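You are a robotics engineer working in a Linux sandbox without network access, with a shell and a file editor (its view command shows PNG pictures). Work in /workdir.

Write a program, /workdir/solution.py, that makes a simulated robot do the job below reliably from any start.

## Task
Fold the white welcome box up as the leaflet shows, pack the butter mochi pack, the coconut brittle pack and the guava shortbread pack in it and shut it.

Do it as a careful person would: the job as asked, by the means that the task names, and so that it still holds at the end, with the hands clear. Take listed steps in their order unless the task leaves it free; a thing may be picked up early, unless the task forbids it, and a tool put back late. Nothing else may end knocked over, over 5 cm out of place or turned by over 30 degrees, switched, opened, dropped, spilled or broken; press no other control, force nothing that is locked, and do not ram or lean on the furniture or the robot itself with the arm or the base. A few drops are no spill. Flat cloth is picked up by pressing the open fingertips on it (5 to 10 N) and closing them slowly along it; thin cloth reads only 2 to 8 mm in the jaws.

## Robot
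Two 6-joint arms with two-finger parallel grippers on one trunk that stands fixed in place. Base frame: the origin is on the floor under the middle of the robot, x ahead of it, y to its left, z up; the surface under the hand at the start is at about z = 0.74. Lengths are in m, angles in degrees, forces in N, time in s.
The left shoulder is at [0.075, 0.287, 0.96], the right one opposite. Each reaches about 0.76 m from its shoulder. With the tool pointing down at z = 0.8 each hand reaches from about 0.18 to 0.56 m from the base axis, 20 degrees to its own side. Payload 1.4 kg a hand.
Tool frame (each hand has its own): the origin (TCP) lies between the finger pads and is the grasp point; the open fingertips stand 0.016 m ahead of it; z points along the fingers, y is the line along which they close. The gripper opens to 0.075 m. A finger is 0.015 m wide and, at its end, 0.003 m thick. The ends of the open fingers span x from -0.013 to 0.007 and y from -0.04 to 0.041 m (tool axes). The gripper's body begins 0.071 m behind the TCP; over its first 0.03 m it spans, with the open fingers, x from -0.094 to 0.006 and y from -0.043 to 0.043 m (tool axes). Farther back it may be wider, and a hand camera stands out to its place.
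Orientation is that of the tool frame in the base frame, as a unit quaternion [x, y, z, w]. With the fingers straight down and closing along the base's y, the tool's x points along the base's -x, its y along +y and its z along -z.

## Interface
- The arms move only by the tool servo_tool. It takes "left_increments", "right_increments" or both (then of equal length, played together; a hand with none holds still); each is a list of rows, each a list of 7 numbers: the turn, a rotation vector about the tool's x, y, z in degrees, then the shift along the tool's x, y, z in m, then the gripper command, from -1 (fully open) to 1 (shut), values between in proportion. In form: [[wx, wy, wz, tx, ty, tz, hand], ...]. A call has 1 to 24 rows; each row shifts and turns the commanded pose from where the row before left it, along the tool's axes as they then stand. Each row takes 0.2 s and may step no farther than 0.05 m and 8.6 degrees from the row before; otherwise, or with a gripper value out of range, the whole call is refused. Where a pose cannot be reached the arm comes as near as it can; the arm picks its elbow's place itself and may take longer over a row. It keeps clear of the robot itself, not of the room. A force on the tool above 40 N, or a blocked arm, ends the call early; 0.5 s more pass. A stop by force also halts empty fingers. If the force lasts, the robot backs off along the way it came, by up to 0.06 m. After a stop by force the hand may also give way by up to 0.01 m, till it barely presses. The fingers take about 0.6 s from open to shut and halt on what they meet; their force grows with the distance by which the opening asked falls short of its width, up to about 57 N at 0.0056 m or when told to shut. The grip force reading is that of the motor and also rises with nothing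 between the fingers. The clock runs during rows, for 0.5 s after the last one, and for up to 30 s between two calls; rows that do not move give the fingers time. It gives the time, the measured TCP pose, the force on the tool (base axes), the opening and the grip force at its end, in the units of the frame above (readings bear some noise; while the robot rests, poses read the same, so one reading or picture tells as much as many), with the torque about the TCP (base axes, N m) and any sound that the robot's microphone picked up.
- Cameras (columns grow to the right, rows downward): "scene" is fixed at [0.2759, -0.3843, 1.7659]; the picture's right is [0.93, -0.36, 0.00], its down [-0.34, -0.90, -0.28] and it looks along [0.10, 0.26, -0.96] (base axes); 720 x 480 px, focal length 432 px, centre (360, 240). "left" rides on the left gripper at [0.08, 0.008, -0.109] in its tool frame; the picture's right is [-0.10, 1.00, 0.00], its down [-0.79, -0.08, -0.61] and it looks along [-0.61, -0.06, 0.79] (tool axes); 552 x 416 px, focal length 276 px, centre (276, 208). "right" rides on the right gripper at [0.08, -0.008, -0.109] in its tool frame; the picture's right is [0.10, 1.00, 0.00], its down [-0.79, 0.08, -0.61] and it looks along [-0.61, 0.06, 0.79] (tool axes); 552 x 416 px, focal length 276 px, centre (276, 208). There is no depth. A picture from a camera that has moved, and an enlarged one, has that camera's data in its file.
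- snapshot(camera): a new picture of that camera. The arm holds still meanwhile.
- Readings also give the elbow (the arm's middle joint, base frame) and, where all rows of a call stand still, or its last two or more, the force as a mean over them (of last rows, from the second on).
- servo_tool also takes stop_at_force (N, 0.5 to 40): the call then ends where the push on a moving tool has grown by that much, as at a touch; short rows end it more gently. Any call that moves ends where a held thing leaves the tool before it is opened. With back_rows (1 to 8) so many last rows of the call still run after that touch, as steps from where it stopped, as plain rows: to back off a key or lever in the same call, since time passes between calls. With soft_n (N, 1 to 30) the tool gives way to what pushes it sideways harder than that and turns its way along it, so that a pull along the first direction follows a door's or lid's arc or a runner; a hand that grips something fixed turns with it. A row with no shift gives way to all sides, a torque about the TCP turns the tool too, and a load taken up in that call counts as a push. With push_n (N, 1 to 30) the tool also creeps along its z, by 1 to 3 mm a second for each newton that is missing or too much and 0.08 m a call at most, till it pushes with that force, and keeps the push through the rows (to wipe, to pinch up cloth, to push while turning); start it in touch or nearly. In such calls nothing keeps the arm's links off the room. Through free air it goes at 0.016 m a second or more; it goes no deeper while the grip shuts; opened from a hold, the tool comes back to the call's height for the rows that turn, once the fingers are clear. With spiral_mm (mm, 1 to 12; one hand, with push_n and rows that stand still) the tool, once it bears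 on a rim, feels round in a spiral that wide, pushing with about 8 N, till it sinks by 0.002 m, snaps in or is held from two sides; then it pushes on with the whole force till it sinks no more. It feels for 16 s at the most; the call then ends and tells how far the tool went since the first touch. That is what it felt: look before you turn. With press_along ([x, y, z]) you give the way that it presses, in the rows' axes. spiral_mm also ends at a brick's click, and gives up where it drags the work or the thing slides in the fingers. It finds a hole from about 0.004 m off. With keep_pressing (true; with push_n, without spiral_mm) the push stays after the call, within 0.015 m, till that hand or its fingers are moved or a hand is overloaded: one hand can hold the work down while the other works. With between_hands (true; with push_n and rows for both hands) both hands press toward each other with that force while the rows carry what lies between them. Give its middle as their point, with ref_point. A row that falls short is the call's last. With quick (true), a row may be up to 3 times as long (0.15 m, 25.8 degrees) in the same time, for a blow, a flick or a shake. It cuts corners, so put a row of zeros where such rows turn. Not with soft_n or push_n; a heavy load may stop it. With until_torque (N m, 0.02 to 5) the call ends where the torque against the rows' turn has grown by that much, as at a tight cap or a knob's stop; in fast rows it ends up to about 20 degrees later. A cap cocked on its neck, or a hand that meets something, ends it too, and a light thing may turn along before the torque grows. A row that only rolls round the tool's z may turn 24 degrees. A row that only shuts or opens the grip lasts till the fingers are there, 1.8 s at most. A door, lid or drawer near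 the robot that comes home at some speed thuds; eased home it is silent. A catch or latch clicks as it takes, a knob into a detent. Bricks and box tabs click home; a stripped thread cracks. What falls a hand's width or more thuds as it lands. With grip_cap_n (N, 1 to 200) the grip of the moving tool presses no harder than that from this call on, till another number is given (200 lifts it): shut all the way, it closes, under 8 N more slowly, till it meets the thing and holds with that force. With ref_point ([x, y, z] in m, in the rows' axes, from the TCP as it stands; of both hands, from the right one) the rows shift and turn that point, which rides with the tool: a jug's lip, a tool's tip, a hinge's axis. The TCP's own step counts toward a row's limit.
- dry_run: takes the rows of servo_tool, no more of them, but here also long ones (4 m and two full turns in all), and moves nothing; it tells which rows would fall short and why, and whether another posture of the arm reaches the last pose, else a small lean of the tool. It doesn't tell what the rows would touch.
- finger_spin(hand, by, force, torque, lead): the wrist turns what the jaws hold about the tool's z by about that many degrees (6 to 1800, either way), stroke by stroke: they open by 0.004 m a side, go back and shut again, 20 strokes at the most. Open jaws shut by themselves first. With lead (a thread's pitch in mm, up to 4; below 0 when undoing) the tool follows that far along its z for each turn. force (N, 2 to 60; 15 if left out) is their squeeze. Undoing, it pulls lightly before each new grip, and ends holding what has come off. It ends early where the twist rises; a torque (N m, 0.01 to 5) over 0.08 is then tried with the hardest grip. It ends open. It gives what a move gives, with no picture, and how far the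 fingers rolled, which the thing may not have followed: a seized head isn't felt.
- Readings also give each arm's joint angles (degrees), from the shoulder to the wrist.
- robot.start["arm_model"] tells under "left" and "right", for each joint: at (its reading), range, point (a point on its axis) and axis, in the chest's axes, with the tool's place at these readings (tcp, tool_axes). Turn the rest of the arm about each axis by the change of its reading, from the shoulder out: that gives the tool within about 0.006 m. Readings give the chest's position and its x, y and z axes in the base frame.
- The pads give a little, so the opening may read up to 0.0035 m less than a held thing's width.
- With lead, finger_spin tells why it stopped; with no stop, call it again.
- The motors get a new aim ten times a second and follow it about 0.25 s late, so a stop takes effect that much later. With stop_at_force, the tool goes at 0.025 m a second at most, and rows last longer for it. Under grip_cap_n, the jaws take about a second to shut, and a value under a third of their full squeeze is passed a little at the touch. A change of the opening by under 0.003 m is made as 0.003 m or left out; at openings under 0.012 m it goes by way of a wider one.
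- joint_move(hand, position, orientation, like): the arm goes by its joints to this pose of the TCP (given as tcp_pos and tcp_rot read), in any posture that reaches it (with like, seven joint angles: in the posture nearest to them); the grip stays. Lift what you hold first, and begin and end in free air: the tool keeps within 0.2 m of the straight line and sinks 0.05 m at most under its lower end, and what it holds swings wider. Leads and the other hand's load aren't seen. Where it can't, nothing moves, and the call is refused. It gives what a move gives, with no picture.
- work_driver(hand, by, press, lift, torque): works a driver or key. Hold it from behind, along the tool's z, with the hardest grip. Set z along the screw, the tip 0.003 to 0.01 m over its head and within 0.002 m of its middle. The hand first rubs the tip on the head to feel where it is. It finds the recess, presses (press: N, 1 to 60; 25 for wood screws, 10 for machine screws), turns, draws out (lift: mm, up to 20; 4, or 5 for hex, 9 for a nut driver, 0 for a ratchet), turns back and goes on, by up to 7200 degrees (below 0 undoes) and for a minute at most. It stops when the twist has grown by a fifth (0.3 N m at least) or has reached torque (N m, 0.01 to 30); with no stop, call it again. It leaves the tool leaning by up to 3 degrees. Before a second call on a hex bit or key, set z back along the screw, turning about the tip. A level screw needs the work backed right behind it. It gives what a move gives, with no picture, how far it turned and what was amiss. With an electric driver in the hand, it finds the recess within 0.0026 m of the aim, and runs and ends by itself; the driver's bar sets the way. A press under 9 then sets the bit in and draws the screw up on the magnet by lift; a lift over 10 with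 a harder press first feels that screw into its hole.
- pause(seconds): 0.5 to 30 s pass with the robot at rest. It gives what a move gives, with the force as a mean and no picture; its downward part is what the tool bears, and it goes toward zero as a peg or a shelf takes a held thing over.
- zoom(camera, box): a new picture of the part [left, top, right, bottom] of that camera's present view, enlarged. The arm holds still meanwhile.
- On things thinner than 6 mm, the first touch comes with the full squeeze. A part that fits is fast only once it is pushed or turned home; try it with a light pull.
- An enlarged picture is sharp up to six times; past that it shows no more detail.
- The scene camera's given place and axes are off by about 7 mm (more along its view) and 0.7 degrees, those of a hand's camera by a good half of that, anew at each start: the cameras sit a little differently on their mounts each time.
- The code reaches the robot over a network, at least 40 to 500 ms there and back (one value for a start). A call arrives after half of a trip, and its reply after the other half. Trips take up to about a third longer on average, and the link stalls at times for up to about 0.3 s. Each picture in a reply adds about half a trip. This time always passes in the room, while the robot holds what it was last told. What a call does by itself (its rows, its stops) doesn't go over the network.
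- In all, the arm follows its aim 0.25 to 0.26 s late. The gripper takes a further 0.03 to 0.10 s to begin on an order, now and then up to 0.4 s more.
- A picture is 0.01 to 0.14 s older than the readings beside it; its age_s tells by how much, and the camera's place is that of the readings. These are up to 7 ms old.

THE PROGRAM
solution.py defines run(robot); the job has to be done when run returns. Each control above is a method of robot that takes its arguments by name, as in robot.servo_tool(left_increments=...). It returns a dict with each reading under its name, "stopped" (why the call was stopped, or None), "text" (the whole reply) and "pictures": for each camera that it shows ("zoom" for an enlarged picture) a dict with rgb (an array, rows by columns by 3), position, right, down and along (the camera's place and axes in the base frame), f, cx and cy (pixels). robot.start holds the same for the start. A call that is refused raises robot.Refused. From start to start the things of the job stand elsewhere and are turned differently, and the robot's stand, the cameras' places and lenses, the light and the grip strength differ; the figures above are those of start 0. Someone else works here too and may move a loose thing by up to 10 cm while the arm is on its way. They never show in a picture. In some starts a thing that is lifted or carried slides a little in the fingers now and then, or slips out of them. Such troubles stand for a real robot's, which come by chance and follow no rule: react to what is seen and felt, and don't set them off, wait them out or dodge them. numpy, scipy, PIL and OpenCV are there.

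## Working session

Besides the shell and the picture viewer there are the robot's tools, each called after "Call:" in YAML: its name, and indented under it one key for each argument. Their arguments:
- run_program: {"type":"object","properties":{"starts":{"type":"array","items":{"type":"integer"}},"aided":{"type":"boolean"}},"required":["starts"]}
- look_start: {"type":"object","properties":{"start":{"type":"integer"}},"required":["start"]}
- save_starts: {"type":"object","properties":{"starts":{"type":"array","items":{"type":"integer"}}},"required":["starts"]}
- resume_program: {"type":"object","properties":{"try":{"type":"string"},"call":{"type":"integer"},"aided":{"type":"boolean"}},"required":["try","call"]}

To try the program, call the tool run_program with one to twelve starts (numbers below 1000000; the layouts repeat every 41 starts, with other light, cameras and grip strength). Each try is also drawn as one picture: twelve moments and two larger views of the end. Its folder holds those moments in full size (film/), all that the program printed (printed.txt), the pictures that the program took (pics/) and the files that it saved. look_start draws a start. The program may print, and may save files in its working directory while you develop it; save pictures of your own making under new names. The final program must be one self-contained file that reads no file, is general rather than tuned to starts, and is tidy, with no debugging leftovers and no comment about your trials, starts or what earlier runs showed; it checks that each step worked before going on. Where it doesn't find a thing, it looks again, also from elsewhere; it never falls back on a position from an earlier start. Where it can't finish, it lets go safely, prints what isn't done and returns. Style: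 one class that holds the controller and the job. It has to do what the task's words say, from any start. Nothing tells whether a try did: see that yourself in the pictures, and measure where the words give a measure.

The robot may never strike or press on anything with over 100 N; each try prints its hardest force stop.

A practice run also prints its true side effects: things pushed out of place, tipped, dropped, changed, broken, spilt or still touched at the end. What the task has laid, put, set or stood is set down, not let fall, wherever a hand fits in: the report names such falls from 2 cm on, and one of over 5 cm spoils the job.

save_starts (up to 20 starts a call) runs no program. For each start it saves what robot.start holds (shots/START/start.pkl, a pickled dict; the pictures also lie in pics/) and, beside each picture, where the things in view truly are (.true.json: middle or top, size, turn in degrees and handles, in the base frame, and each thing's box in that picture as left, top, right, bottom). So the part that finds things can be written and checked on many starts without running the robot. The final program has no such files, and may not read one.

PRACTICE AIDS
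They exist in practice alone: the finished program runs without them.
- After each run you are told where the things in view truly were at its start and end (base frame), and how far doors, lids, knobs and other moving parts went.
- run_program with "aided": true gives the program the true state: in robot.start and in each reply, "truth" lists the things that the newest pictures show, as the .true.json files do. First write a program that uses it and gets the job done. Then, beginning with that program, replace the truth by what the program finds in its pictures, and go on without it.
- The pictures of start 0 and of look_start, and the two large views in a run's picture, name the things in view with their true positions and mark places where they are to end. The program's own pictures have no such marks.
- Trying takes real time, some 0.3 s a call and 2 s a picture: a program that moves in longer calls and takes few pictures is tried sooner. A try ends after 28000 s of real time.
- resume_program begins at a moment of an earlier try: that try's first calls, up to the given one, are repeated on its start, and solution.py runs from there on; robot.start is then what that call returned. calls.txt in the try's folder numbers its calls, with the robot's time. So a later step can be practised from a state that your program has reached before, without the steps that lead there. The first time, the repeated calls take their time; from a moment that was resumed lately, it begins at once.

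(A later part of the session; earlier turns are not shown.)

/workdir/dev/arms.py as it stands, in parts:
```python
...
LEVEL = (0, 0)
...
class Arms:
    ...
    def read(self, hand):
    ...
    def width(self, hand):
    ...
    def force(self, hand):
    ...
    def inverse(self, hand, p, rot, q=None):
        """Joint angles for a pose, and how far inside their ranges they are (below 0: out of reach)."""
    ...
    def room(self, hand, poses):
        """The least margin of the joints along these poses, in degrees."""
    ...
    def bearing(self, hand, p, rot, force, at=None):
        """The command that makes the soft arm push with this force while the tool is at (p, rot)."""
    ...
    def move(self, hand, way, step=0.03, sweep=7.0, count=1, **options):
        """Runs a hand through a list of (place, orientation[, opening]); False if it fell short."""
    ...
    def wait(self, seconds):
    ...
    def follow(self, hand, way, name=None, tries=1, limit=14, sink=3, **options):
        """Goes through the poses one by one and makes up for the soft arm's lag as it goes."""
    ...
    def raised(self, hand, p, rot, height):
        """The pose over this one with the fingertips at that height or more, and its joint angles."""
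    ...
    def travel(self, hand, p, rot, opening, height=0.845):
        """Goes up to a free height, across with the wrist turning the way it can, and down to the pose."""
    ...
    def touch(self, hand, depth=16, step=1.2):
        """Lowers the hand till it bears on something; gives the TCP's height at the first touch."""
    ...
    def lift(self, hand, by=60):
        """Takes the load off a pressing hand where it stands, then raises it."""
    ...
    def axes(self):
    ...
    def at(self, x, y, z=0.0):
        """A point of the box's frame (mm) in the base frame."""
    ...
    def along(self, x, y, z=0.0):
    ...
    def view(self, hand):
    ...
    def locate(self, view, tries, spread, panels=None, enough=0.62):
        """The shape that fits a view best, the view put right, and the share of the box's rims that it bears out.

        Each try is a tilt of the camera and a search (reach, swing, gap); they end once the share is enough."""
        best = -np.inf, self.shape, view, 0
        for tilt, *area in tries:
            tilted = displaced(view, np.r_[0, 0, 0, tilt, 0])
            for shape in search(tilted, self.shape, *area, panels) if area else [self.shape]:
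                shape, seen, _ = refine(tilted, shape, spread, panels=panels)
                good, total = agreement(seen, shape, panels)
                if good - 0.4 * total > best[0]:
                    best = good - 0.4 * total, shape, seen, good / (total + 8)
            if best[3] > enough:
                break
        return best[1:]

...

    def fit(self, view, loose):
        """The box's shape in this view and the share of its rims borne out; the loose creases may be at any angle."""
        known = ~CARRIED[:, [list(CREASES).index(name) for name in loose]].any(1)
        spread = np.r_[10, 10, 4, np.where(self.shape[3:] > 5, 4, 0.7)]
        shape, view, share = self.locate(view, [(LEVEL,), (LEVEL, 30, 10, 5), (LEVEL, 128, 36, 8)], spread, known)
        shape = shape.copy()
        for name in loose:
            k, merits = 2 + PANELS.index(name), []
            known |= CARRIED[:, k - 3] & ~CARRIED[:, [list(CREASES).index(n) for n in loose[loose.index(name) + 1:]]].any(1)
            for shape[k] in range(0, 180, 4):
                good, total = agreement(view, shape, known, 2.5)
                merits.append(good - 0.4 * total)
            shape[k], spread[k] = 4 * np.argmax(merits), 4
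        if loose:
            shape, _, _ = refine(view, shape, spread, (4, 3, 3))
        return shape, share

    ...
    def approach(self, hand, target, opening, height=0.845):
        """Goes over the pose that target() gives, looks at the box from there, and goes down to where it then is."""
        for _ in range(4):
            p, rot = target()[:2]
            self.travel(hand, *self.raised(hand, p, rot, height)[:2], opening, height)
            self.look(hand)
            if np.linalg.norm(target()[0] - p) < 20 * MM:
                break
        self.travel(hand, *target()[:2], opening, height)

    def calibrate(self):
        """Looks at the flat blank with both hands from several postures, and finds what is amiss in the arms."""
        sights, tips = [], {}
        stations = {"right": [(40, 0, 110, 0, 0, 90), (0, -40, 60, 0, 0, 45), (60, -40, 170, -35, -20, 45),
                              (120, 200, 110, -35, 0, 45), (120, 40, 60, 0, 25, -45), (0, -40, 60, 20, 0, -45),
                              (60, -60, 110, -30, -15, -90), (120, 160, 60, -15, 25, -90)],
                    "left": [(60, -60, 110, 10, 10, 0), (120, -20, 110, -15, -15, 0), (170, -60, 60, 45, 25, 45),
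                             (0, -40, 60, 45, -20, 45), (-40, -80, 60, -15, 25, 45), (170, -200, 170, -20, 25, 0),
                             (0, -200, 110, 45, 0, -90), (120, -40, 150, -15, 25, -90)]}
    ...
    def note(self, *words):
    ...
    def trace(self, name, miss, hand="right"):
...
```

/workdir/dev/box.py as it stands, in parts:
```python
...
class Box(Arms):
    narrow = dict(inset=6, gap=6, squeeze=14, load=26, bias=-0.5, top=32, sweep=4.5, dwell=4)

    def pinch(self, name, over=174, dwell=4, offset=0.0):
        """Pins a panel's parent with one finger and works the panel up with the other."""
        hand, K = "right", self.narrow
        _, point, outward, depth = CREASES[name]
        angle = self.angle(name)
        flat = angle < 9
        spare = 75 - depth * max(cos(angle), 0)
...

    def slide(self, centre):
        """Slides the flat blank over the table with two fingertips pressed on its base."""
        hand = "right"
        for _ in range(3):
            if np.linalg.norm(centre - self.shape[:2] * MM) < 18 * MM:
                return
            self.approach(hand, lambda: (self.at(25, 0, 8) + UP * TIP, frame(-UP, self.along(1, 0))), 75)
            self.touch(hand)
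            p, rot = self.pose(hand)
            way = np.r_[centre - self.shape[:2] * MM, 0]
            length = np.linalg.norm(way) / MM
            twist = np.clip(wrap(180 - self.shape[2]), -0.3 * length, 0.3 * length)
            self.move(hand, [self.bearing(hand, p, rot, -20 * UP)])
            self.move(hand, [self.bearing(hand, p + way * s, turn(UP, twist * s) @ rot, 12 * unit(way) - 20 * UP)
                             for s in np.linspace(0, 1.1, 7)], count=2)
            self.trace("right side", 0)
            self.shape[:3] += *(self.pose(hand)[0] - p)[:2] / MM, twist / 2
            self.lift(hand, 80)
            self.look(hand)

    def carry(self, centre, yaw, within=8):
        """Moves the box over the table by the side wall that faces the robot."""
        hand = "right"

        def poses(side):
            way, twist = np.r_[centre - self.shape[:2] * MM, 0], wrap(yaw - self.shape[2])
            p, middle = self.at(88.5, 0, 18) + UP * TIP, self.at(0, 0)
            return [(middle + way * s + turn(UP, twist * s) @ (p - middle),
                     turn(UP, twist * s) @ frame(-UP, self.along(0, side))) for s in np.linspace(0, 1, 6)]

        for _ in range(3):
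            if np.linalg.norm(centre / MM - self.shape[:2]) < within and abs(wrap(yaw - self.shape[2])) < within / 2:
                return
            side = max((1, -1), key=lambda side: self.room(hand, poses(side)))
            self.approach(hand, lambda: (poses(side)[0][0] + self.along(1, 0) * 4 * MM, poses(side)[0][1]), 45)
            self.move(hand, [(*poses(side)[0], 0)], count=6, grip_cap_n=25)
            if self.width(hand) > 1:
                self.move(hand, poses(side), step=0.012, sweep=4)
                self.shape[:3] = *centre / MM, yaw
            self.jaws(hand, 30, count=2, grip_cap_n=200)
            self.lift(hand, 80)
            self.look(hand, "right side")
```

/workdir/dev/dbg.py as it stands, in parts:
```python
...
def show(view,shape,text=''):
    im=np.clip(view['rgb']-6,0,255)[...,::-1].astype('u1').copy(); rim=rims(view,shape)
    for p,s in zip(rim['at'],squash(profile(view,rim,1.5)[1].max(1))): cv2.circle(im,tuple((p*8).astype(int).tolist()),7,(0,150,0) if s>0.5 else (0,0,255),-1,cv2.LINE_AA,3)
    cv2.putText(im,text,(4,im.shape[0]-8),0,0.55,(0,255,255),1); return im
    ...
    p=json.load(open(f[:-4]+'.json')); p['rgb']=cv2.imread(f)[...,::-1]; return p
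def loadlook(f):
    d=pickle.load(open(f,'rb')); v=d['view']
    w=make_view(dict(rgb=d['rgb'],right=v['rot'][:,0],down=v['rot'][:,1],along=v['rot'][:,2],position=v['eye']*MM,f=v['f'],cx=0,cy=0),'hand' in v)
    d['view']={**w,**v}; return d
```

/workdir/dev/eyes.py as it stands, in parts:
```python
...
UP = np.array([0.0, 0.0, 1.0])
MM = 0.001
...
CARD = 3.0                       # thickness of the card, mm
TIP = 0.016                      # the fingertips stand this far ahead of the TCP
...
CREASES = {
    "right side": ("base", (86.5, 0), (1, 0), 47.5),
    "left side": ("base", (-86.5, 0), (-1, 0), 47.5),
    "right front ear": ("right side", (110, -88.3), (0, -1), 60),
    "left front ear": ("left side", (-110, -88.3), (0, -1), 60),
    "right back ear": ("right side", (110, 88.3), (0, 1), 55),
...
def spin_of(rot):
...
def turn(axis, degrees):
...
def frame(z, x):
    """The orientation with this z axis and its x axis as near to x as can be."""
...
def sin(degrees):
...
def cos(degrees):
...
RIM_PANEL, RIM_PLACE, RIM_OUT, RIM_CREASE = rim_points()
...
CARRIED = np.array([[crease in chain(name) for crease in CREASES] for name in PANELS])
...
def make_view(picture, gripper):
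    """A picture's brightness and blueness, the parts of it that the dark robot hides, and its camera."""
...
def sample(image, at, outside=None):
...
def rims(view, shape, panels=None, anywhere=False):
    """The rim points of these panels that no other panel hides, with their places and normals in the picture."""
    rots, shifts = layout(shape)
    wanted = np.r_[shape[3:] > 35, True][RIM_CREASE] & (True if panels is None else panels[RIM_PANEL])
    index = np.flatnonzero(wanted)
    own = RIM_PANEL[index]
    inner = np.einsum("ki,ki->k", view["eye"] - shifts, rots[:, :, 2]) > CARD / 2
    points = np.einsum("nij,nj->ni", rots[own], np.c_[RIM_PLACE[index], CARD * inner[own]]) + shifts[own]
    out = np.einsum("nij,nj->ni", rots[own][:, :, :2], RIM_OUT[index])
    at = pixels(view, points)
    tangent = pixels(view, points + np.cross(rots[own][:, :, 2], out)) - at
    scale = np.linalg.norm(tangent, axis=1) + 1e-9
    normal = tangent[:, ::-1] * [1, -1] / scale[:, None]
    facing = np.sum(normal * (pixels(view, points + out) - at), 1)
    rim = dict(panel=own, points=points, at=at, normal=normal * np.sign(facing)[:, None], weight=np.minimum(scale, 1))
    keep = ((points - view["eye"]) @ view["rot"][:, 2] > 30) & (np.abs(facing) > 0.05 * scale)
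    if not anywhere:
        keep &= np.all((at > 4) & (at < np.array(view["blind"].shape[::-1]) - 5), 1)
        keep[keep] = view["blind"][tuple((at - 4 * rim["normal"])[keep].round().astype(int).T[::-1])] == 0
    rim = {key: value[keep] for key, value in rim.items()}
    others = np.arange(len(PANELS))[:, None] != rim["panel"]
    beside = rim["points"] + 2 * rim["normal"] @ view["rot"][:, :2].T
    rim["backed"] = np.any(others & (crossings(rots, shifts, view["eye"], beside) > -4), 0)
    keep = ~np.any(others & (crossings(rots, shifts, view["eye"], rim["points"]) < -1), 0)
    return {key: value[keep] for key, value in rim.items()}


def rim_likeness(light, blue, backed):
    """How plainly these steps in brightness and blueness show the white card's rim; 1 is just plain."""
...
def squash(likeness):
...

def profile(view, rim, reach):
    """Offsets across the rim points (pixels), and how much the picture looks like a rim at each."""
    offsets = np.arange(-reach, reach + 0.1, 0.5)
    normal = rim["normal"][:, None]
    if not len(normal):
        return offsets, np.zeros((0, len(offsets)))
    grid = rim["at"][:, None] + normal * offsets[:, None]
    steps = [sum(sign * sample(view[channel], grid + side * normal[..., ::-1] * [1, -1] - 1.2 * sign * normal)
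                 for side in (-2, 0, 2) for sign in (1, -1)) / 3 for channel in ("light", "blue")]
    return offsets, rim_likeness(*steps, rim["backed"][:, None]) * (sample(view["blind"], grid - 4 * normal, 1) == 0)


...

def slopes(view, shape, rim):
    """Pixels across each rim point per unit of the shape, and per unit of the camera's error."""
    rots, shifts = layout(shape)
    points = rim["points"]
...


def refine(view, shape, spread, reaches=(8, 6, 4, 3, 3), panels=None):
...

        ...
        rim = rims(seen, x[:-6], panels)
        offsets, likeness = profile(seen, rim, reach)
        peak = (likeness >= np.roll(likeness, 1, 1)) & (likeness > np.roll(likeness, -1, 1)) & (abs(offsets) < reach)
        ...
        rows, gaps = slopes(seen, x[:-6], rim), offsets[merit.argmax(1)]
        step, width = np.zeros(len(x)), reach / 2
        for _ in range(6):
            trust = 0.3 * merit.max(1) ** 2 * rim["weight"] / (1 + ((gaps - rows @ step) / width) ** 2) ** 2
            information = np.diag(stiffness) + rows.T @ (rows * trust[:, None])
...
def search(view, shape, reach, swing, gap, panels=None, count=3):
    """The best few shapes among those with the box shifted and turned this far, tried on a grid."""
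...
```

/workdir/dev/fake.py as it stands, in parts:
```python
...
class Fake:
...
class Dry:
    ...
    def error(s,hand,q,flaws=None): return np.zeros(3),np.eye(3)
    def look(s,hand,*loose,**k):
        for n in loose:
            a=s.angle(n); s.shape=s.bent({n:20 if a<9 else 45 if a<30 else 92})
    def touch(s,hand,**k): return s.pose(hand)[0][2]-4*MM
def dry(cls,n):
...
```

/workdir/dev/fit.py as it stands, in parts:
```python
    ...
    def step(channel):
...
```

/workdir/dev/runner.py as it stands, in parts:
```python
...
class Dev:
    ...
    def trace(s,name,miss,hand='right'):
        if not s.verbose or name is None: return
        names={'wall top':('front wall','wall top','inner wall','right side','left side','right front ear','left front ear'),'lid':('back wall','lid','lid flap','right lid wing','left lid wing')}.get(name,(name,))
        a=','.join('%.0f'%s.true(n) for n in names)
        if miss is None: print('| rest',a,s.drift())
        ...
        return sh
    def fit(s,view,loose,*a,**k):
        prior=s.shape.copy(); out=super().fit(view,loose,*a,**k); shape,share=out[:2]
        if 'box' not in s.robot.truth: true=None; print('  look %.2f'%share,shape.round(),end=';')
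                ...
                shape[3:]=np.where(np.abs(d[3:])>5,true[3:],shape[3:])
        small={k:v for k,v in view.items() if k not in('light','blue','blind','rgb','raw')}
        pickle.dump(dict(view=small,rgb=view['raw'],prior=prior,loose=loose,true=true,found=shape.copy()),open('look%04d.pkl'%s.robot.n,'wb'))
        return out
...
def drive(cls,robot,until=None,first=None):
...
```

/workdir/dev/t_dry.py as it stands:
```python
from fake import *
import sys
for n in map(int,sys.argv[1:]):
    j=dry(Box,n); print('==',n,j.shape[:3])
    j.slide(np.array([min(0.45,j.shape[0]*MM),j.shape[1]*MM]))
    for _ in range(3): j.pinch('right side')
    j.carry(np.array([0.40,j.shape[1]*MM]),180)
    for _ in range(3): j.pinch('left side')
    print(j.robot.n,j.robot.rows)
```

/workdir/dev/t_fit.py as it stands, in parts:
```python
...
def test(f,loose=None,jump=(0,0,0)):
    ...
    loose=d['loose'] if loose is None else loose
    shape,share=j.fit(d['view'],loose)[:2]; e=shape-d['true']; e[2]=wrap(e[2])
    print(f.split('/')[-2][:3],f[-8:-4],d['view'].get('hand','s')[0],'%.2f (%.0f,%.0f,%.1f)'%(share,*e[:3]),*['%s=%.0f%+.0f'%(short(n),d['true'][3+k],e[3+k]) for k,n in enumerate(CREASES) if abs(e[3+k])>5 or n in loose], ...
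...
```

```bash
cd /workdir; python - <<'EOF'
s=open('/workdir/dev/eyes.py').read()
s=s.replace("""    wanted = np.r_[shape[3:] > 35, True][RIM_CREASE] & (True if panels is None else panels[RIM_PANEL])
    index = np.flatnonzero(wanted)
    own = RIM_PANEL[index]
    inner = np.einsum("ki,ki->k", view["eye"] - shifts, rots[:, :, 2]) > CARD / 2
""","""    inner = np.einsum("ki,ki->k", view["eye"] - shifts, rots[:, :, 2]) > CARD / 2
    wanted = (RIM_CREASE < 0) | (shape[3:][RIM_CREASE] > 35) & ~inner[RIM_PANEL]
    index = np.flatnonzero(wanted & (True if panels is None else panels[RIM_PANEL]))
    own = RIM_PANEL[index]
""")
i=s.index("def profile("); k=s.index("def slopes(")
s=s[:i]+'''def matches(view, rim, reach):
    """For each rim point: how many pixels outward the picture shows a rim, and how well that fits (0 to 1)."""
    offsets, normal = np.arange(-reach, reach + 0.1, 0.5), rim["normal"][:, None]
    if not len(normal):
        return np.zeros(0), np.zeros(0)
    grid = rim["at"][:, None] + normal * offsets[:, None]
    steps = [sum(sign * sample(view[channel], grid + side * normal[..., ::-1] * [1, -1] - 1.2 * sign * normal)
                 for side in (-2, 0, 2) for sign in (1, -1)) / 3 for channel in ("light", "blue")]
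    likeness = rim_likeness(*steps, rim["backed"][:, None])
    peak = (likeness >= np.roll(likeness, 1, 1)) & (likeness > np.roll(likeness, -1, 1)) & (abs(offsets) < reach)
    peak &= sample(view["blind"], grid - 4 * normal, 1) == 0
    merit = squash(likeness) * peak * np.exp(-0.5 * (offsets / (0.6 * reach)) ** 2)
    return offsets[merit.argmax(1)], merit.max(1)


def agreement(view, shape, panels=None):
    """How many rim points of these panels the picture bears out, and how many are in view."""
    rim = rims(view, shape, panels)
    return matches(view, rim, 4)[1] @ rim["weight"], rim["weight"].sum()


'''+s[k:]
i=s.index("        offsets, likeness = profile(seen"); k=s.index("        step, width = np.zeros")
s=s[:i]+"""        rows, (gaps, merit) = slopes(seen, x[:-6], rim), matches(seen, rim, reach)
"""+s[k:]
s=s.replace("0.3 * merit.max(1) ** 2","0.3 * merit ** 2")
open('/workdir/dev/eyes.py','w').write(s)
s=open('/workdir/dev/dbg.py').read()
s=s.replace("squash(profile(view,rim,1.5)[1].max(1))","matches(view,rim,4)[1]")
open('/workdir/dev/dbg.py','w').write(s)

s=open('/workdir/dev/arms.py').read()
i=s.index("    def fit("); k=s.index("    def calibrate(")
s=s[:i]+'''    def fit(self, views, loose):
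        """The box's shape in these views and the share of its rims borne out; loose creases may be at any angle."""
        unknown = [list(CREASES).index(name) for name in loose]
        spread = np.r_[10, 10, 4, np.where(self.shape[3:] > 5, 2.5, 0.5)]
        tries = [(LEVEL,), (LEVEL, 30, 10, 5), (LEVEL, 128, 36, 8)]
        sights = [self.locate(view, tries, spread, ~CARRIED[:, unknown].any(1)) for view in views]
        while unknown:
            k, angles, merits = unknown.pop(0), np.arange(0, 150, 2), []
            panels = CARRIED[:, k] & ~CARRIED[:, unknown].any(1)
            for angle in angles:
                for shape, _, _ in sights:
                    shape[3 + k] = angle
                merits.append(sum(agreement(seen, shape, panels) @ np.array([1, -0.4]) for shape, seen, _ in sights))
            for shape, _, _ in sights:
                shape[3 + k] = angles[np.argmax(merits)]
        return max(((shape, share) for shape, _, share in sights), key=lambda entry: entry[1])

    def look(self, hand, *loose, aside=None):
        """Finds the box in the hand's picture, and in a second one from this far aside."""
        views = [self.view(hand)]
        if aside is not None:
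            p, rot = self.command[hand]
            self.hover(hand, p + aside, rot, self.opening[hand])
            views.append(self.view(hand))
        self.shape, share = self.fit(views, loose)

    def hover(self, hand, p, rot, opening, height=0.845):
        self.travel(hand, *self.raised(hand, p, rot, height)[:2], opening, height)

    def approach(self, hand, target, opening, height=0.845):
        """Goes over the pose that target() gives, looks at the box from there, and goes down to where it then is."""
        for _ in range(4):
            p, rot = target()[:2]
            self.hover(hand, p, rot, opening, height)
            self.look(hand)
            if np.linalg.norm(target()[0] - p) < 20 * MM:
                break
        p, rot = target()[:2]
        heights = [up * MM for up in (55, 45, 30, 15, 0) if not up or self.room(hand, [(p + UP * up * MM, rot)]) > 2]
        self.travel(hand, p + UP * heights[0], rot, opening, height)
        self.follow(hand, [(p + UP * up, rot) for up in heights[1:]], "descent")

'''+s[k:]
s=s.replace("""            for shape in search(tilted, self.shape, *area, panels) if area else [self.shape]:""","""            for shape in search(tilted, self.shape, *area, panels) if area else [self.shape]:""")
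s=s.replace("best = -np.inf, self.shape, view, 0","best = -np.inf, self.shape.copy(), view, 0")
open('/workdir/dev/arms.py','w').write(s)

s=open('/workdir/dev/runner.py').read()
s=s.replace("def fit(s,view,loose,*a,**k):","def fit(s,views,loose,*a,**k):").replace("out=super().fit(view,loose,*a,**k);","out=super().fit(views,loose,*a,**k); view=views[0];")
s=s.replace("""        small={k:v for k,v in view.items() if k not in('light','blue','blind','rgb','raw')}
        pickle.dump(dict(view=small,rgb=view['raw'],""","""        small=[{k:v for k,v in view.items() if k not in('light','blue','blind','rgb')} for view in views]
        pickle.dump(dict(views=small,""")
s=s.replace("""        if not s.verbose or name is None: return
""","""        if not s.verbose or name is None: return
        if name=='descent': print('%.0f'%(1000*np.linalg.norm(miss[:2])),end='/'); return
""")
open('/workdir/dev/runner.py','w').write(s)
s=open('/workdir/dev/dbg.py').read()
i=s.index("def loadlook")
s=s[:i]+'''def loadlook(f):
    d=pickle.load(open(f,'rb'))
    if 'view' in d: d['views']=[{**d['view'],'raw':d['rgb']}]
    d['views']=[{**make_view(dict(rgb=v['raw'],right=v['rot'][:,0],down=v['rot'][:,1],along=v['rot'][:,2],position=v['eye']*MM,f=v['f'],cx=0,cy=0),'hand' in v),**v} for v in d['views']]
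    d['view']=d['views'][0]; return d
'''
open('/workdir/dev/dbg.py','w').write(s)
s=open('/workdir/dev/t_fit.py').read().replace("j.fit(d['view'],loose)","j.fit(d['views'],loose)")
open('/workdir/dev/t_fit.py','w').write(s)

s=open('/workdir/dev/box.py').read()
i=s.index("    narrow = dict("); k=s.index("    def slide(")
s=s[:i]+'''    def pinch(self, name, over, dwell):
        """Pins a panel's parent with one finger and works the panel up with the other.

        A low panel is taken by its free edge and rocked up; one that stands is folded over and held there."""
        hand = "right"
        _, point, outward, depth = CREASES[name]
        angle = self.angle(name)
        flat, low = angle < 9, angle < 35
        inset = 6 if flat else min(66 - depth * max(cos(angle - 8), 0), depth + 8)
        opening = depth + 13 if flat else 75
        level = -0.5 - np.degrees(CARD / opening) if flat else 0
        steepest = 32 if self.along(*outward)[0] < -0.7 else 38 if flat else 44

        def pose(lean, width, pitch, side, up=0.0):
            inward = -self.along(*outward)
            axis = np.cross(UP, inward)
            rot = turn(axis, lean) @ turn(inward, pitch) @ frame(-UP, side * axis)
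            middle = self.at(*point, CARD + up) + (inward * inset - turn(axis, lean) @ inward * width / 2) * MM
            return middle - rot @ [0.007 if side * pitch < 0 else -0.008 if pitch else 0, 0, TIP], rot

        def ease(grip):
            ends = pose(level, opening, *grip, 15), pose(steepest, depth, *grip)
            return min(self.room(hand, ends), 4) - abs(grip[0]) / 20 + 0.01 * self.room(hand, ends[:1])

        pitches = (0, 8, -8) if flat else (0, 12, -12, 24, -24)
        grip = max(((pitch, side) for pitch in pitches for side in (1, -1)), key=ease)
        self.approach(hand, lambda: pose(level, opening, *grip, 4), opening)
        up = (self.touch(hand) - pose(level, opening, *grip)[0][2]) / MM
        self.note(name, grip, "ease %.1f up %.1f" % (ease(grip), up))
        load, pivot = 26 if low else 29, self.at(*point, CARD) - self.along(*outward) * inset * MM

        def pressed(lean, width, shove=0.0, short=0.0):
            """The tool leant about its pinned finger, with the jaws told to close this much past the width."""
            push = -load * UP - shove * self.along(*outward)
            return (*self.bearing(hand, *pose(lean, width, *grip, up), push, pivot), width - short)

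        def press(*step, **options):
            nonlocal up
            self.move(hand, [pressed(*step)], **options)
            up = np.clip(up - 0.15 * (load - self.force(hand)[2]), -8, 8)
            self.trace(name, step[0])

        up += 1.5
        press(level, opening, grip_cap_n=200)
        press(level, opening)
        if low:
            for _ in range(6):
                before = self.width(hand)
                press(level, before - 2, 0, 8, count=2, grip_cap_n=14)
                if before - self.width(hand) < 1:
                    break
            pinned, leans = self.width(hand) - depth * cos(angle), np.linspace(0, steepest - level, 9)[1:]
            rises = np.minimum(depth * sin(angle) + pinned * sin(leans), depth)
            widths = pinned * cos(leans) + np.sqrt(depth ** 2 - rises ** 2) - leans / 9
            self.move(hand, [pressed(level + lean, width, 5, 8) for lean, width in zip(leans, widths)], sweep=4.5)
            lean = steepest
        else:
            for bend in np.linspace(30, over, 8):
                x, z = 0.75 * depth * cos(bend) + inset, 0.75 * depth * sin(bend) - CARD
                lean = np.clip(np.degrees(np.arctan2(z, x)), 0, steepest)
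                press(lean, x / cos(lean), np.interp(bend, (50, 110, 150, 175), (0, 9, 9, 5)), count=2, grip_cap_n=30)
        self.wait(4 if low else dwell)
        self.trace(name, 99)
        self.move(hand, [pressed(lean, width, 2) for width in np.linspace(self.width(hand), 75, 6)[1:]], grip_cap_n=200)
        self.lift(hand, 20)
        self.hover(hand, *pose(0, 75, 0, grip[1]), 75)
        self.look(hand, name, aside=-self.along(*outward) * 0.14)
        print()

    def crease(self, name, over, dwell, rest):
        """Folds a panel that lies on the table up and bends it over, so that it stays standing."""
        for _ in range(8):
            self.pinch(name, over, dwell)
            if self.angle(name) > rest:
                return
        raise RuntimeError("the %s would not fold up" % name)

'''+s[k:]
s=s.replace("""            self.look(hand, "right side")""","""            self.look(hand)""")
open('/workdir/dev/box.py','w').write(s)
EOF
cat > solution.py <<'EOF'
import sys; sys.path.insert(0,'/workdir/dev')
from box import *; from runner import *
class J(Dev,Box):
    def near(s):
        s.slide(np.array([min(0.45,s.shape[0]*MM),s.shape[1]*MM]))
        s.crease('right side',170,4,84)
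    def far(s):
        s.carry(np.array([0.40,s.shape[1]*MM]),180)
        s.crease('left side',170,4,84)
    def steps(s): return [s.find_blank,s.calibrate,s.near,s.far]
def run(robot):
    j=drive(J,robot)
EOF
sed -i "s/for _ in range(3): j.pinch(\('[a-z ]*'\))/j.crease(\1,170,4,84)/" dev/t_dry.py; sed -i 's/    def look(s,hand,\*loose,\*\*k):/    def view(s,hand): pass\n    def fit(s,views,loose,*a,**k):/; s/^    def touch(s,hand,\*\*k)/        return s.shape,1\n&/' dev/fake.py
cd dev; python t_dry.py 5 1 2 9 15 18 | grep -v '^$'; python t_fit.py 081
```

```text
== 5 [ 519. -190.  170.]
137 634
== 1 [462. -87. 145.]
!! right call 68 row 3 of 7 margin -1.0 [ 29.  81.  14.  88.  88. -61.] [ 0.5 -0.1  0.8] ['travel', 'approach', 'pinch', 'crease', '<module>']
117 553
== 2 [ 478. -100.  169.]
137 636
== 9 [ 467. -248.  146.]
120 558
== 15 [ 379. -133.  186.]
121 555
== 18 [ 485. -260.  156.]
147 671
081 0042 r 0.86 (-4,1,0.9) rs=0+0 | 081 0058 r 0.83 (-5,3,1.2) rs=0+2 | 081 0061 r 0.82 (-6,1,0.9) rs=0+2 | 081 0082 r 0.83 (-5,2,0.1) rs=14-2 | 081 0110 r 0.83 (-5,1,0.9) rs=27-3 | 081 0142 r 0.84 (-5,1,0.2) rs=10-0 | 081 0172 r 0.82 (-5,1,0.3) rs=10+0 | 081 0194 r 0.83 (-6,2,0.5) rs=18-2 | 081 0200 r 0.83 (-6,2,0.4) rs=15+1 | 081 0203 r 0.83 (-5,2,0.6) rs=15-1 | 081 0209 r 0.84 (-6,-0,0.4) rs=13-1 | 081 0212 r 0.83 (-5,1,0.5) rs=13+1 | 081 0218 r 0.84 (-5,0,0.3) rs=13+1 | 081 0222 r 0.84 (-3,1,0.7) ls=0+2 | 081 0253 r 0.86 (-4,1,0.3) ls=14-2 | 081 0290 r 0.86 (-5,-1,0.4) ls=38-2 | 081 0321 r 0.87 (-5,-1,0.6) ls=81-1 | 081 0354 r 0.88 (-5,1,0.7) ls=82-0 | 
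```

```bash
cd /workdir; sed -i 's/self.look(hand, name, aside=-self.along(\*outward) \* 0.14)/self.look(hand, name)/' dev/box.py
```

```text
(no output)
```

Call:
resume_program:
  try: "078_start5"
  call: 39
  aided: true

```text
start 5: the program ran to its end; ended at 386 s after 241 calls; force stops 7, the hardest at 49 N; side effects: none; picture: runs/082_start5/film.png
truly, at the start (base frame, m): white welcome box middle [0.519, -0.19, 0.741], turned 170.0 degrees; butter mochi pack middle [0.431, 0.134, 0.751], turned 91.0 degrees; white welcome box inside top [0.519, -0.191, 0.743], turned 170.0 degrees; coconut brittle pack middle [0.577, 0.183, 0.749], turned -99.0 degrees; guava shortbread pack middle [0.583, 0.083, 0.75], turned -98.0 degrees; white welcome box right side middle [0.41, -0.171, 0.741], turned to 0.0 degrees (shut 90.0, open 0.0); white welcome box right front ear middle [0.43, -0.056, 0.741], turned to -0.0 degrees (shut 90.0, open 0.0); white welcome box inner wall middle [0.547, -0.022, 0.741], turned to 0.0 degrees (shut 90.0, open 0.0); white welcome box right back ear middle [0.391, -0.285, 0.741], turned to 0.0 degrees (shut 90.0, open 0.0); white welcome box wall top middle [0.543, -0.049, 0.741], turned to -0.0 degrees (shut 90.0, open 0.0); white welcome box front wall middle [0.538, -0.076, 0.741], turned to -0.0 degrees (shut 90.0, open 0.0); white welcome box back wall middle [0.5, -0.304, 0.741], turned to -0.0 degrees (shut 90.0, open 0.0); white welcome box right lid wing middle [0.382, -0.399, 0.741], turned to 0.0 degrees (shut 90.0, open 0.0); white welcome box left front ear middle [0.648, -0.092, 0.741], turned to -0.0 degrees (shut 90.0, open 0.0)
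truly, at the end (base frame, m): white welcome box middle [0.487, -0.206, 0.741], turned 171.0 degrees; butter mochi pack middle [0.431, 0.134, 0.751], turned 91.0 degrees; white welcome box inside top [0.486, -0.208, 0.743], turned 171.0 degrees; coconut brittle pack middle [0.577, 0.183, 0.749], turned -99.0 degrees; guava shortbread pack middle [0.583, 0.083, 0.75], turned -98.0 degrees; white welcome box right side middle [0.399, -0.191, 0.766], turned to 84.0 degrees (shut 90.0, open 0.0); white welcome box right back ear middle [0.376, -0.304, 0.765], turned to -9.2 degrees (shut 90.0, open 0.0); white welcome box right front ear middle [0.413, -0.075, 0.765], turned to -9.2 degrees (shut 90.0, open 0.0); white welcome box back wall middle [0.468, -0.32, 0.741], turned to 0.0 degrees (shut 90.0, open 0.0); white welcome box front wall middle [0.506, -0.092, 0.742], turned to 0.3 degrees (shut 90.0, open 0.0); white welcome box wall top middle [0.51, -0.065, 0.742], turned to 0.0 degrees (shut 90.0, open 0.0); white welcome box left side middle [0.596, -0.224, 0.742], turned to 0.8 degrees (shut 90.0, open 0.0); white welcome box inner wall middle [0.515, -0.038, 0.742], turned to 0.0 degrees (shut 90.0, open 0.0); white welcome box left back ear middle [0.577, -0.338, 0.742], turned to 0.0 degrees (shut 90.0, open 0.0); white welcome box left front ear middle [0.615, -0.108, 0.742], turned to 0.8 degrees (shut 90.0, open 0.0); white welcome box right lid wing middle [0.35, -0.416, 0.742], turned to 0.0 degrees (shut 90.0, open 0.0)
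truly, parts that move: white welcome box right side turns from 90 (shut) to 0 (open) degrees: 0 at the start, 0 to 146 on the way, 84 at the end; white welcome box right front ear turns from 90 (shut) to 0 (open) degrees: -0 at the start, -26 to 0.1 on the way, -9.2 at the end; white welcome box inner wall turns from 90 (shut) to 0 (open) degrees: 0 at the start, 0 to 0 on the way, 0 at the end; white welcome box right back ear turns from 90 (shut) to 0 (open) degrees: 0 at the start, -26 to 0.2 on the way, -9.2 at the end; white welcome box wall top turns from 90 (shut) to 0 (open) degrees: -0 at the start, -0 to -0 on the way, 0 at the end; white welcome box front wall turns from 90 (shut) to 0 (open) degrees: -0 at the start, -0 to 0.9 on the way, 0.3 at the end; white welcome box back wall turns from 90 (shut) to 0 (open) degrees: -0 at the start, -0.8 to 0.1 on the way, 0 at the end; white welcome box right lid wing turns from 90 (shut) to 0 (open) degrees: 0 at the start, 0 to 0 on the way, 0 at the end
1/   right side (0, -1) ease 4.6 up 1.5; 0:13/w75/F23 0:13/w74/F24 0:13/w66/F23 0:15/w64/F25 0:15/w64/F27 99:51/w47/F22<4,-1,0>   Lr 0.81 (-5,1,0.3) rs=26-2;
  Lr 0.86 (-5,-1,0.2);1/1/1/1/   right side (0, -1) ease 4.5 up 1.7; 0:26/w75/F24 0:26/w75/F22 0:26/w66/F24 0:26/w62/F23 0:27/w62/F26 99:86/w42/F25   Lr 0.80 (-5,1,0.5) rs=48-2;
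  Lr 0.84 (-4,-1,0.4);0/0/1/0/   right side (0, -1) ease 4.5 up 1.8; 0:48/w75/F27 0:48/w75/F27 13:57/w62/F29 25:73/w56/F29 32:85/w47/F30 32:105/w32/F27 32:123/w18/F27 32:136/w9/F23  >>156 stopped in row 2 (right hand): the arm was blocked
32:127/w2/F0<-4,-2,-2>  >>157 stopped in row 4 (right hand): the arm was blocked
32:126/w2/F4<6,0,-1> 99:126/w2/F4  >>159 stopped in row 5 (right hand): the force on the tool passed its limit at 43 N 
  Lr 0.82 (-5,1,0.5) rs=71-1;
  Lr 0.86 (-5,-2,0.2);1/2/2/1/   right side (0, -1) ease 4.5 up 2.2;  >>176 stopped in row 1 (right hand): the force on the tool passed its limit at 49 N 
0:71/w75/F11<-12,-9,0> 0:71/w74/F32 11:71/w74/F30 20:71/w70/F31 28:86/w63/F32 32:104/w50/F34 32:122/w36/F33 32:140/w25/F31 32:144/w17/F28 20:138/w13/F35 99:138/w13/F35   Lr 0.85 (-4,1,0.5) rs=80-2;
  Lr 0.83 (-4,-0,0.5);1/1/2/1/   right side (0, -1) ease 4.5 up 2.0; 0:80/w75/F29 0:80/w75/F28 10:80/w74/F29 18:80/w74/F30 26:85/w68/F31 32:98/w60/F32 32:116/w45/F34 32:139/w32/F31 32:145/w24/F27 12:140/w18/F34 99:140/w18/F35  >>215 stopped in row 2 (right hand): the force on the tool passed its limit at 40 N 
  Lr 0.84 (-5,1,0.7) rs=82-0 rfe=-8+8 rbe=-8+8;
  Lr 0.83 (-4,1,0.7);1/1/2/1/   right side (0, 1) ease 4.1 up 0.4;  >>234 stopped in row 2 (right hand): the force on the tool passed its limit at 49 N 
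0:82/w74/F12<14,-5,-2> 0:82/w74/F34 10:82/w74/F32 17:82/w74/F33 25:84/w73/F34 31:103/w61/F32 32:120/w47/F32 32:140/w35/F33  >>242 stopped in row 2 (right hand): the force on the tool passed its limit at 40 N 
32:118/w30/F4<6,-2,0> 10:118/w18/F38<15,-3,0> 99:118/w18/F38  >>245 stopped in row 2 (right hand): the force on the tool passed its limit at 45 N 
  Lr 0.85 (-5,1,1.0) rs=82+2;
  Lr 0.89 (-5,0,0.9);1/0/1/1/   right side (12, 1) ease 3.5 up -0.4;  >>265 stopped in row 2 (right hand): the force on the tool passed its limit at 47 N 
0:82/w74/F14<5,2,-1> 0:82/w74/F34 9:82/w74/F34 17:82/w74/F34 24:87/w74/F31 30:104/w63/F31 32:121/w49/F33 32:140/w37/F32 32:146/w29/F32 9:143/w22/F30 99:143/w22/F32   Lr 0.85 (-5,1,0.1) rs=84+8;
FAIL the right side would not fold up
 [280] t386 [0.487, -0.206] 171.0  rbe=-9 rfe=-9 rs=84
```

```bash
cd /workdir/dev; cat > t_conv.py <<'EOF'
from fake import *
import pickle,glob
np.set_printoptions(precision=1,suppress=True)
d=pickle.load(open(glob.glob('/workdir/ckpt/t97.6_*')[0],'rb')); j=Box(Fake(5)); j.flaws=d['flaws']; gauge=np.array([-4.7,1,0])*MM
j.shape[:3]=430,-195,180
def front(u,z,lean,width,pitch):
    rot = turn(j.along(0, 1), pitch) @ turn(j.along(1, 0), lean) @ frame(-UP, j.along(1, 0))
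    inner = np.sign(rot[:, 1] @ j.along(0, 1)) * rot[:, 1]
    return j.at(0, u - 91.5, z) - inner * width / 2 * MM - rot[:, 2] * TIP, rot, inner
def conv(rows):
    for pitch in range(0,44,4):
        if j.room('left',[front(*r,pitch)[:2] for r in rows])>7: break
    print('pitch',pitch)
    for r in rows:
        p,rot,inner=front(*r,pitch); q,_=j.inverse('left',p,rot); sh,tw=j.error('left',q); P=p+sh-gauge; R=tw@rot
        tip=j.axes().T@(P+R[:,2]*TIP+tw@inner*r[3]/2*MM-j.at(0,-91.5))/MM; z=j.axes().T@R[:,2]
        print(r,'->',tip,'lean %.1f'%np.degrees(np.arctan2(z[1],-z[2])),'twist',j.axes().T@spin_of(tw))
conv([(-114, 36, 55, 0), (-68, 35, 55, 0)])
conv([(-66, 52, 48, 0), (-16, 85, 30, 50), (22, 82, 30, 58), (36, 60, 28, 56),(28, 39, 19, 45), (22, 9, 4, 30)])
for tip,lean in (((0,-85.5,50),-7),((0,96,38),-35),((110,100,20),-10)):
    rot=turn(j.along(1,0),lean)@frame(-UP,j.along(1,0)); p=j.at(*tip)-rot[:,2]*TIP; sh,tw=j.error('right',j.inverse('right',p,rot)[0]); print('right',tip,j.axes().T@(sh-gauge+(tw@rot-rot)[:,2]*TIP)/MM,j.axes().T@spin_of(tw))
EOF
python t_conv.py; grep -l "heard" ../runs/0[4-7]*/printed.txt | tr '\n' ' '; grep -B6 -A3 "heard" $(grep -l "heard" ../runs/0[4-7]*/printed.txt | tail -1) | cut -c1-900 | tail -22
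```

```text
pitch 0
(-114, 36, 55, 0) -> [  -2.  -116.1   30.2] lean 53.1 twist [-1.9  0.5 -0.3]
(-68, 35, 55, 0) -> [ -2.5 -70.2  28.8] lean 53.1 twist [-1.9  0.6 -0.2]
pitch 12
(-66, 52, 48, 0) -> [ -2.5 -69.5  46. ] lean 46.7 twist [-2.   0.5 -0.2]
(-16, 85, 30, 50) -> [ -1.3 -21.4  79.1] lean 28.5 twist [-2.2  0.4 -0.7]
(22, 82, 30, 58) -> [-1.5 16.6 75.6] lean 28.4 twist [-2.3  0.5 -0.7]
(36, 60, 28, 56) -> [-1.6 30.3 53.8] lean 26.4 twist [-2.3  0.5 -0.8]
(28, 39, 19, 45) -> [-1.4 21.4 34. ] lean 17.3 twist [-2.3  0.3 -1. ]
(22, 9, 4, 30) -> [-1.8 14.9  6.2] lean 2.0 twist [-2.4  0.1 -1.4]
right (0, -85.5, 50) [-0.3  1.2  0.3] [0.8 0.8 3.2]
right (0, 96, 38) [-1.5 -1.  -1.2] [1.  1.6 3. ]
right (110, 100, 20) [-1.9  1.7  1. ] [1.  1.  3.3]
../runs/058_start5/printed.txt ../runs/060_start5/printed.txt 0:39/w75/F30 6:69/w60/F33 14:81/w56/F35  >>645 stopped in row 2 (right hand): the force on the tool passed its limit at 44 N 
22:77/w52/F15<-3,1,-1> 29:81/w45/F19<-2,2,-1> 36:92/w38/F16<-2,0,-1> 40:109/w28/F17 41:120/w21/F26 30:138/w12/F26  >>651 stopped in row 2 (right hand): the held thing left the tool
-12:110/w7/F11<-3,1,-1> 30:109/w11/F16<-2,1,0> 41:106/w20/F21<-3,-1,0> 40:92/w28/F15 36:71/w36/F24  >>656 stopped in row 2 (right hand): the force on the tool passed its limit at 46 N 
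29:71/w45/F6<2,1,1> | rest 71 <-2,0,-1>
   resync right [11.  -1.  11.2]
0:71/w75/F15 5:71/w71/F20 12:71/w68/F22 18:81/w63/F22 23:95/w56/F21 27:109/w48/F19 29:119/w41/F23 26:138/w31/F22 15:158/w25/F21 -5:172/w21/F30 15:163/w24/F30 26:143/w30/F23 29:125/w38/F21 27:110/w48/F20 23:97/w56/F25 | rest 82 <-91,-88,50>
 >>685 heard: thud
0:82/w74/F20<82,-104,71> 5:82/w74/F23 12:82/w67/F25 18:82/w62/F24 23:82/w55/F25 27:82/w48/F28 29:82/w41/F28 26:82/w30/F27 15:82/w23/F24 -5:82/w20/F28 15:82/w23/F27 26:82/w30/F27 29:82/w39/F29 27:82/w47/F27 23:82/w55/F27 | rest 82 
0:82/w74/F22 5:82/w71/F21 12:82/w67/F24 18:82/w62/F25 23:82/w55/F25 27:82/w48/F26 29:82/w40/F27 26:82/w33/F26 15:82/w24/F25 -5:82/w21/F28 15:82/w23/F25 26:82/w30/F28 29:82/w39/F27 27:82/w48/F26 23:82/w55/F28 | rest 82 
FAIL the left lid wing would not fold up
```

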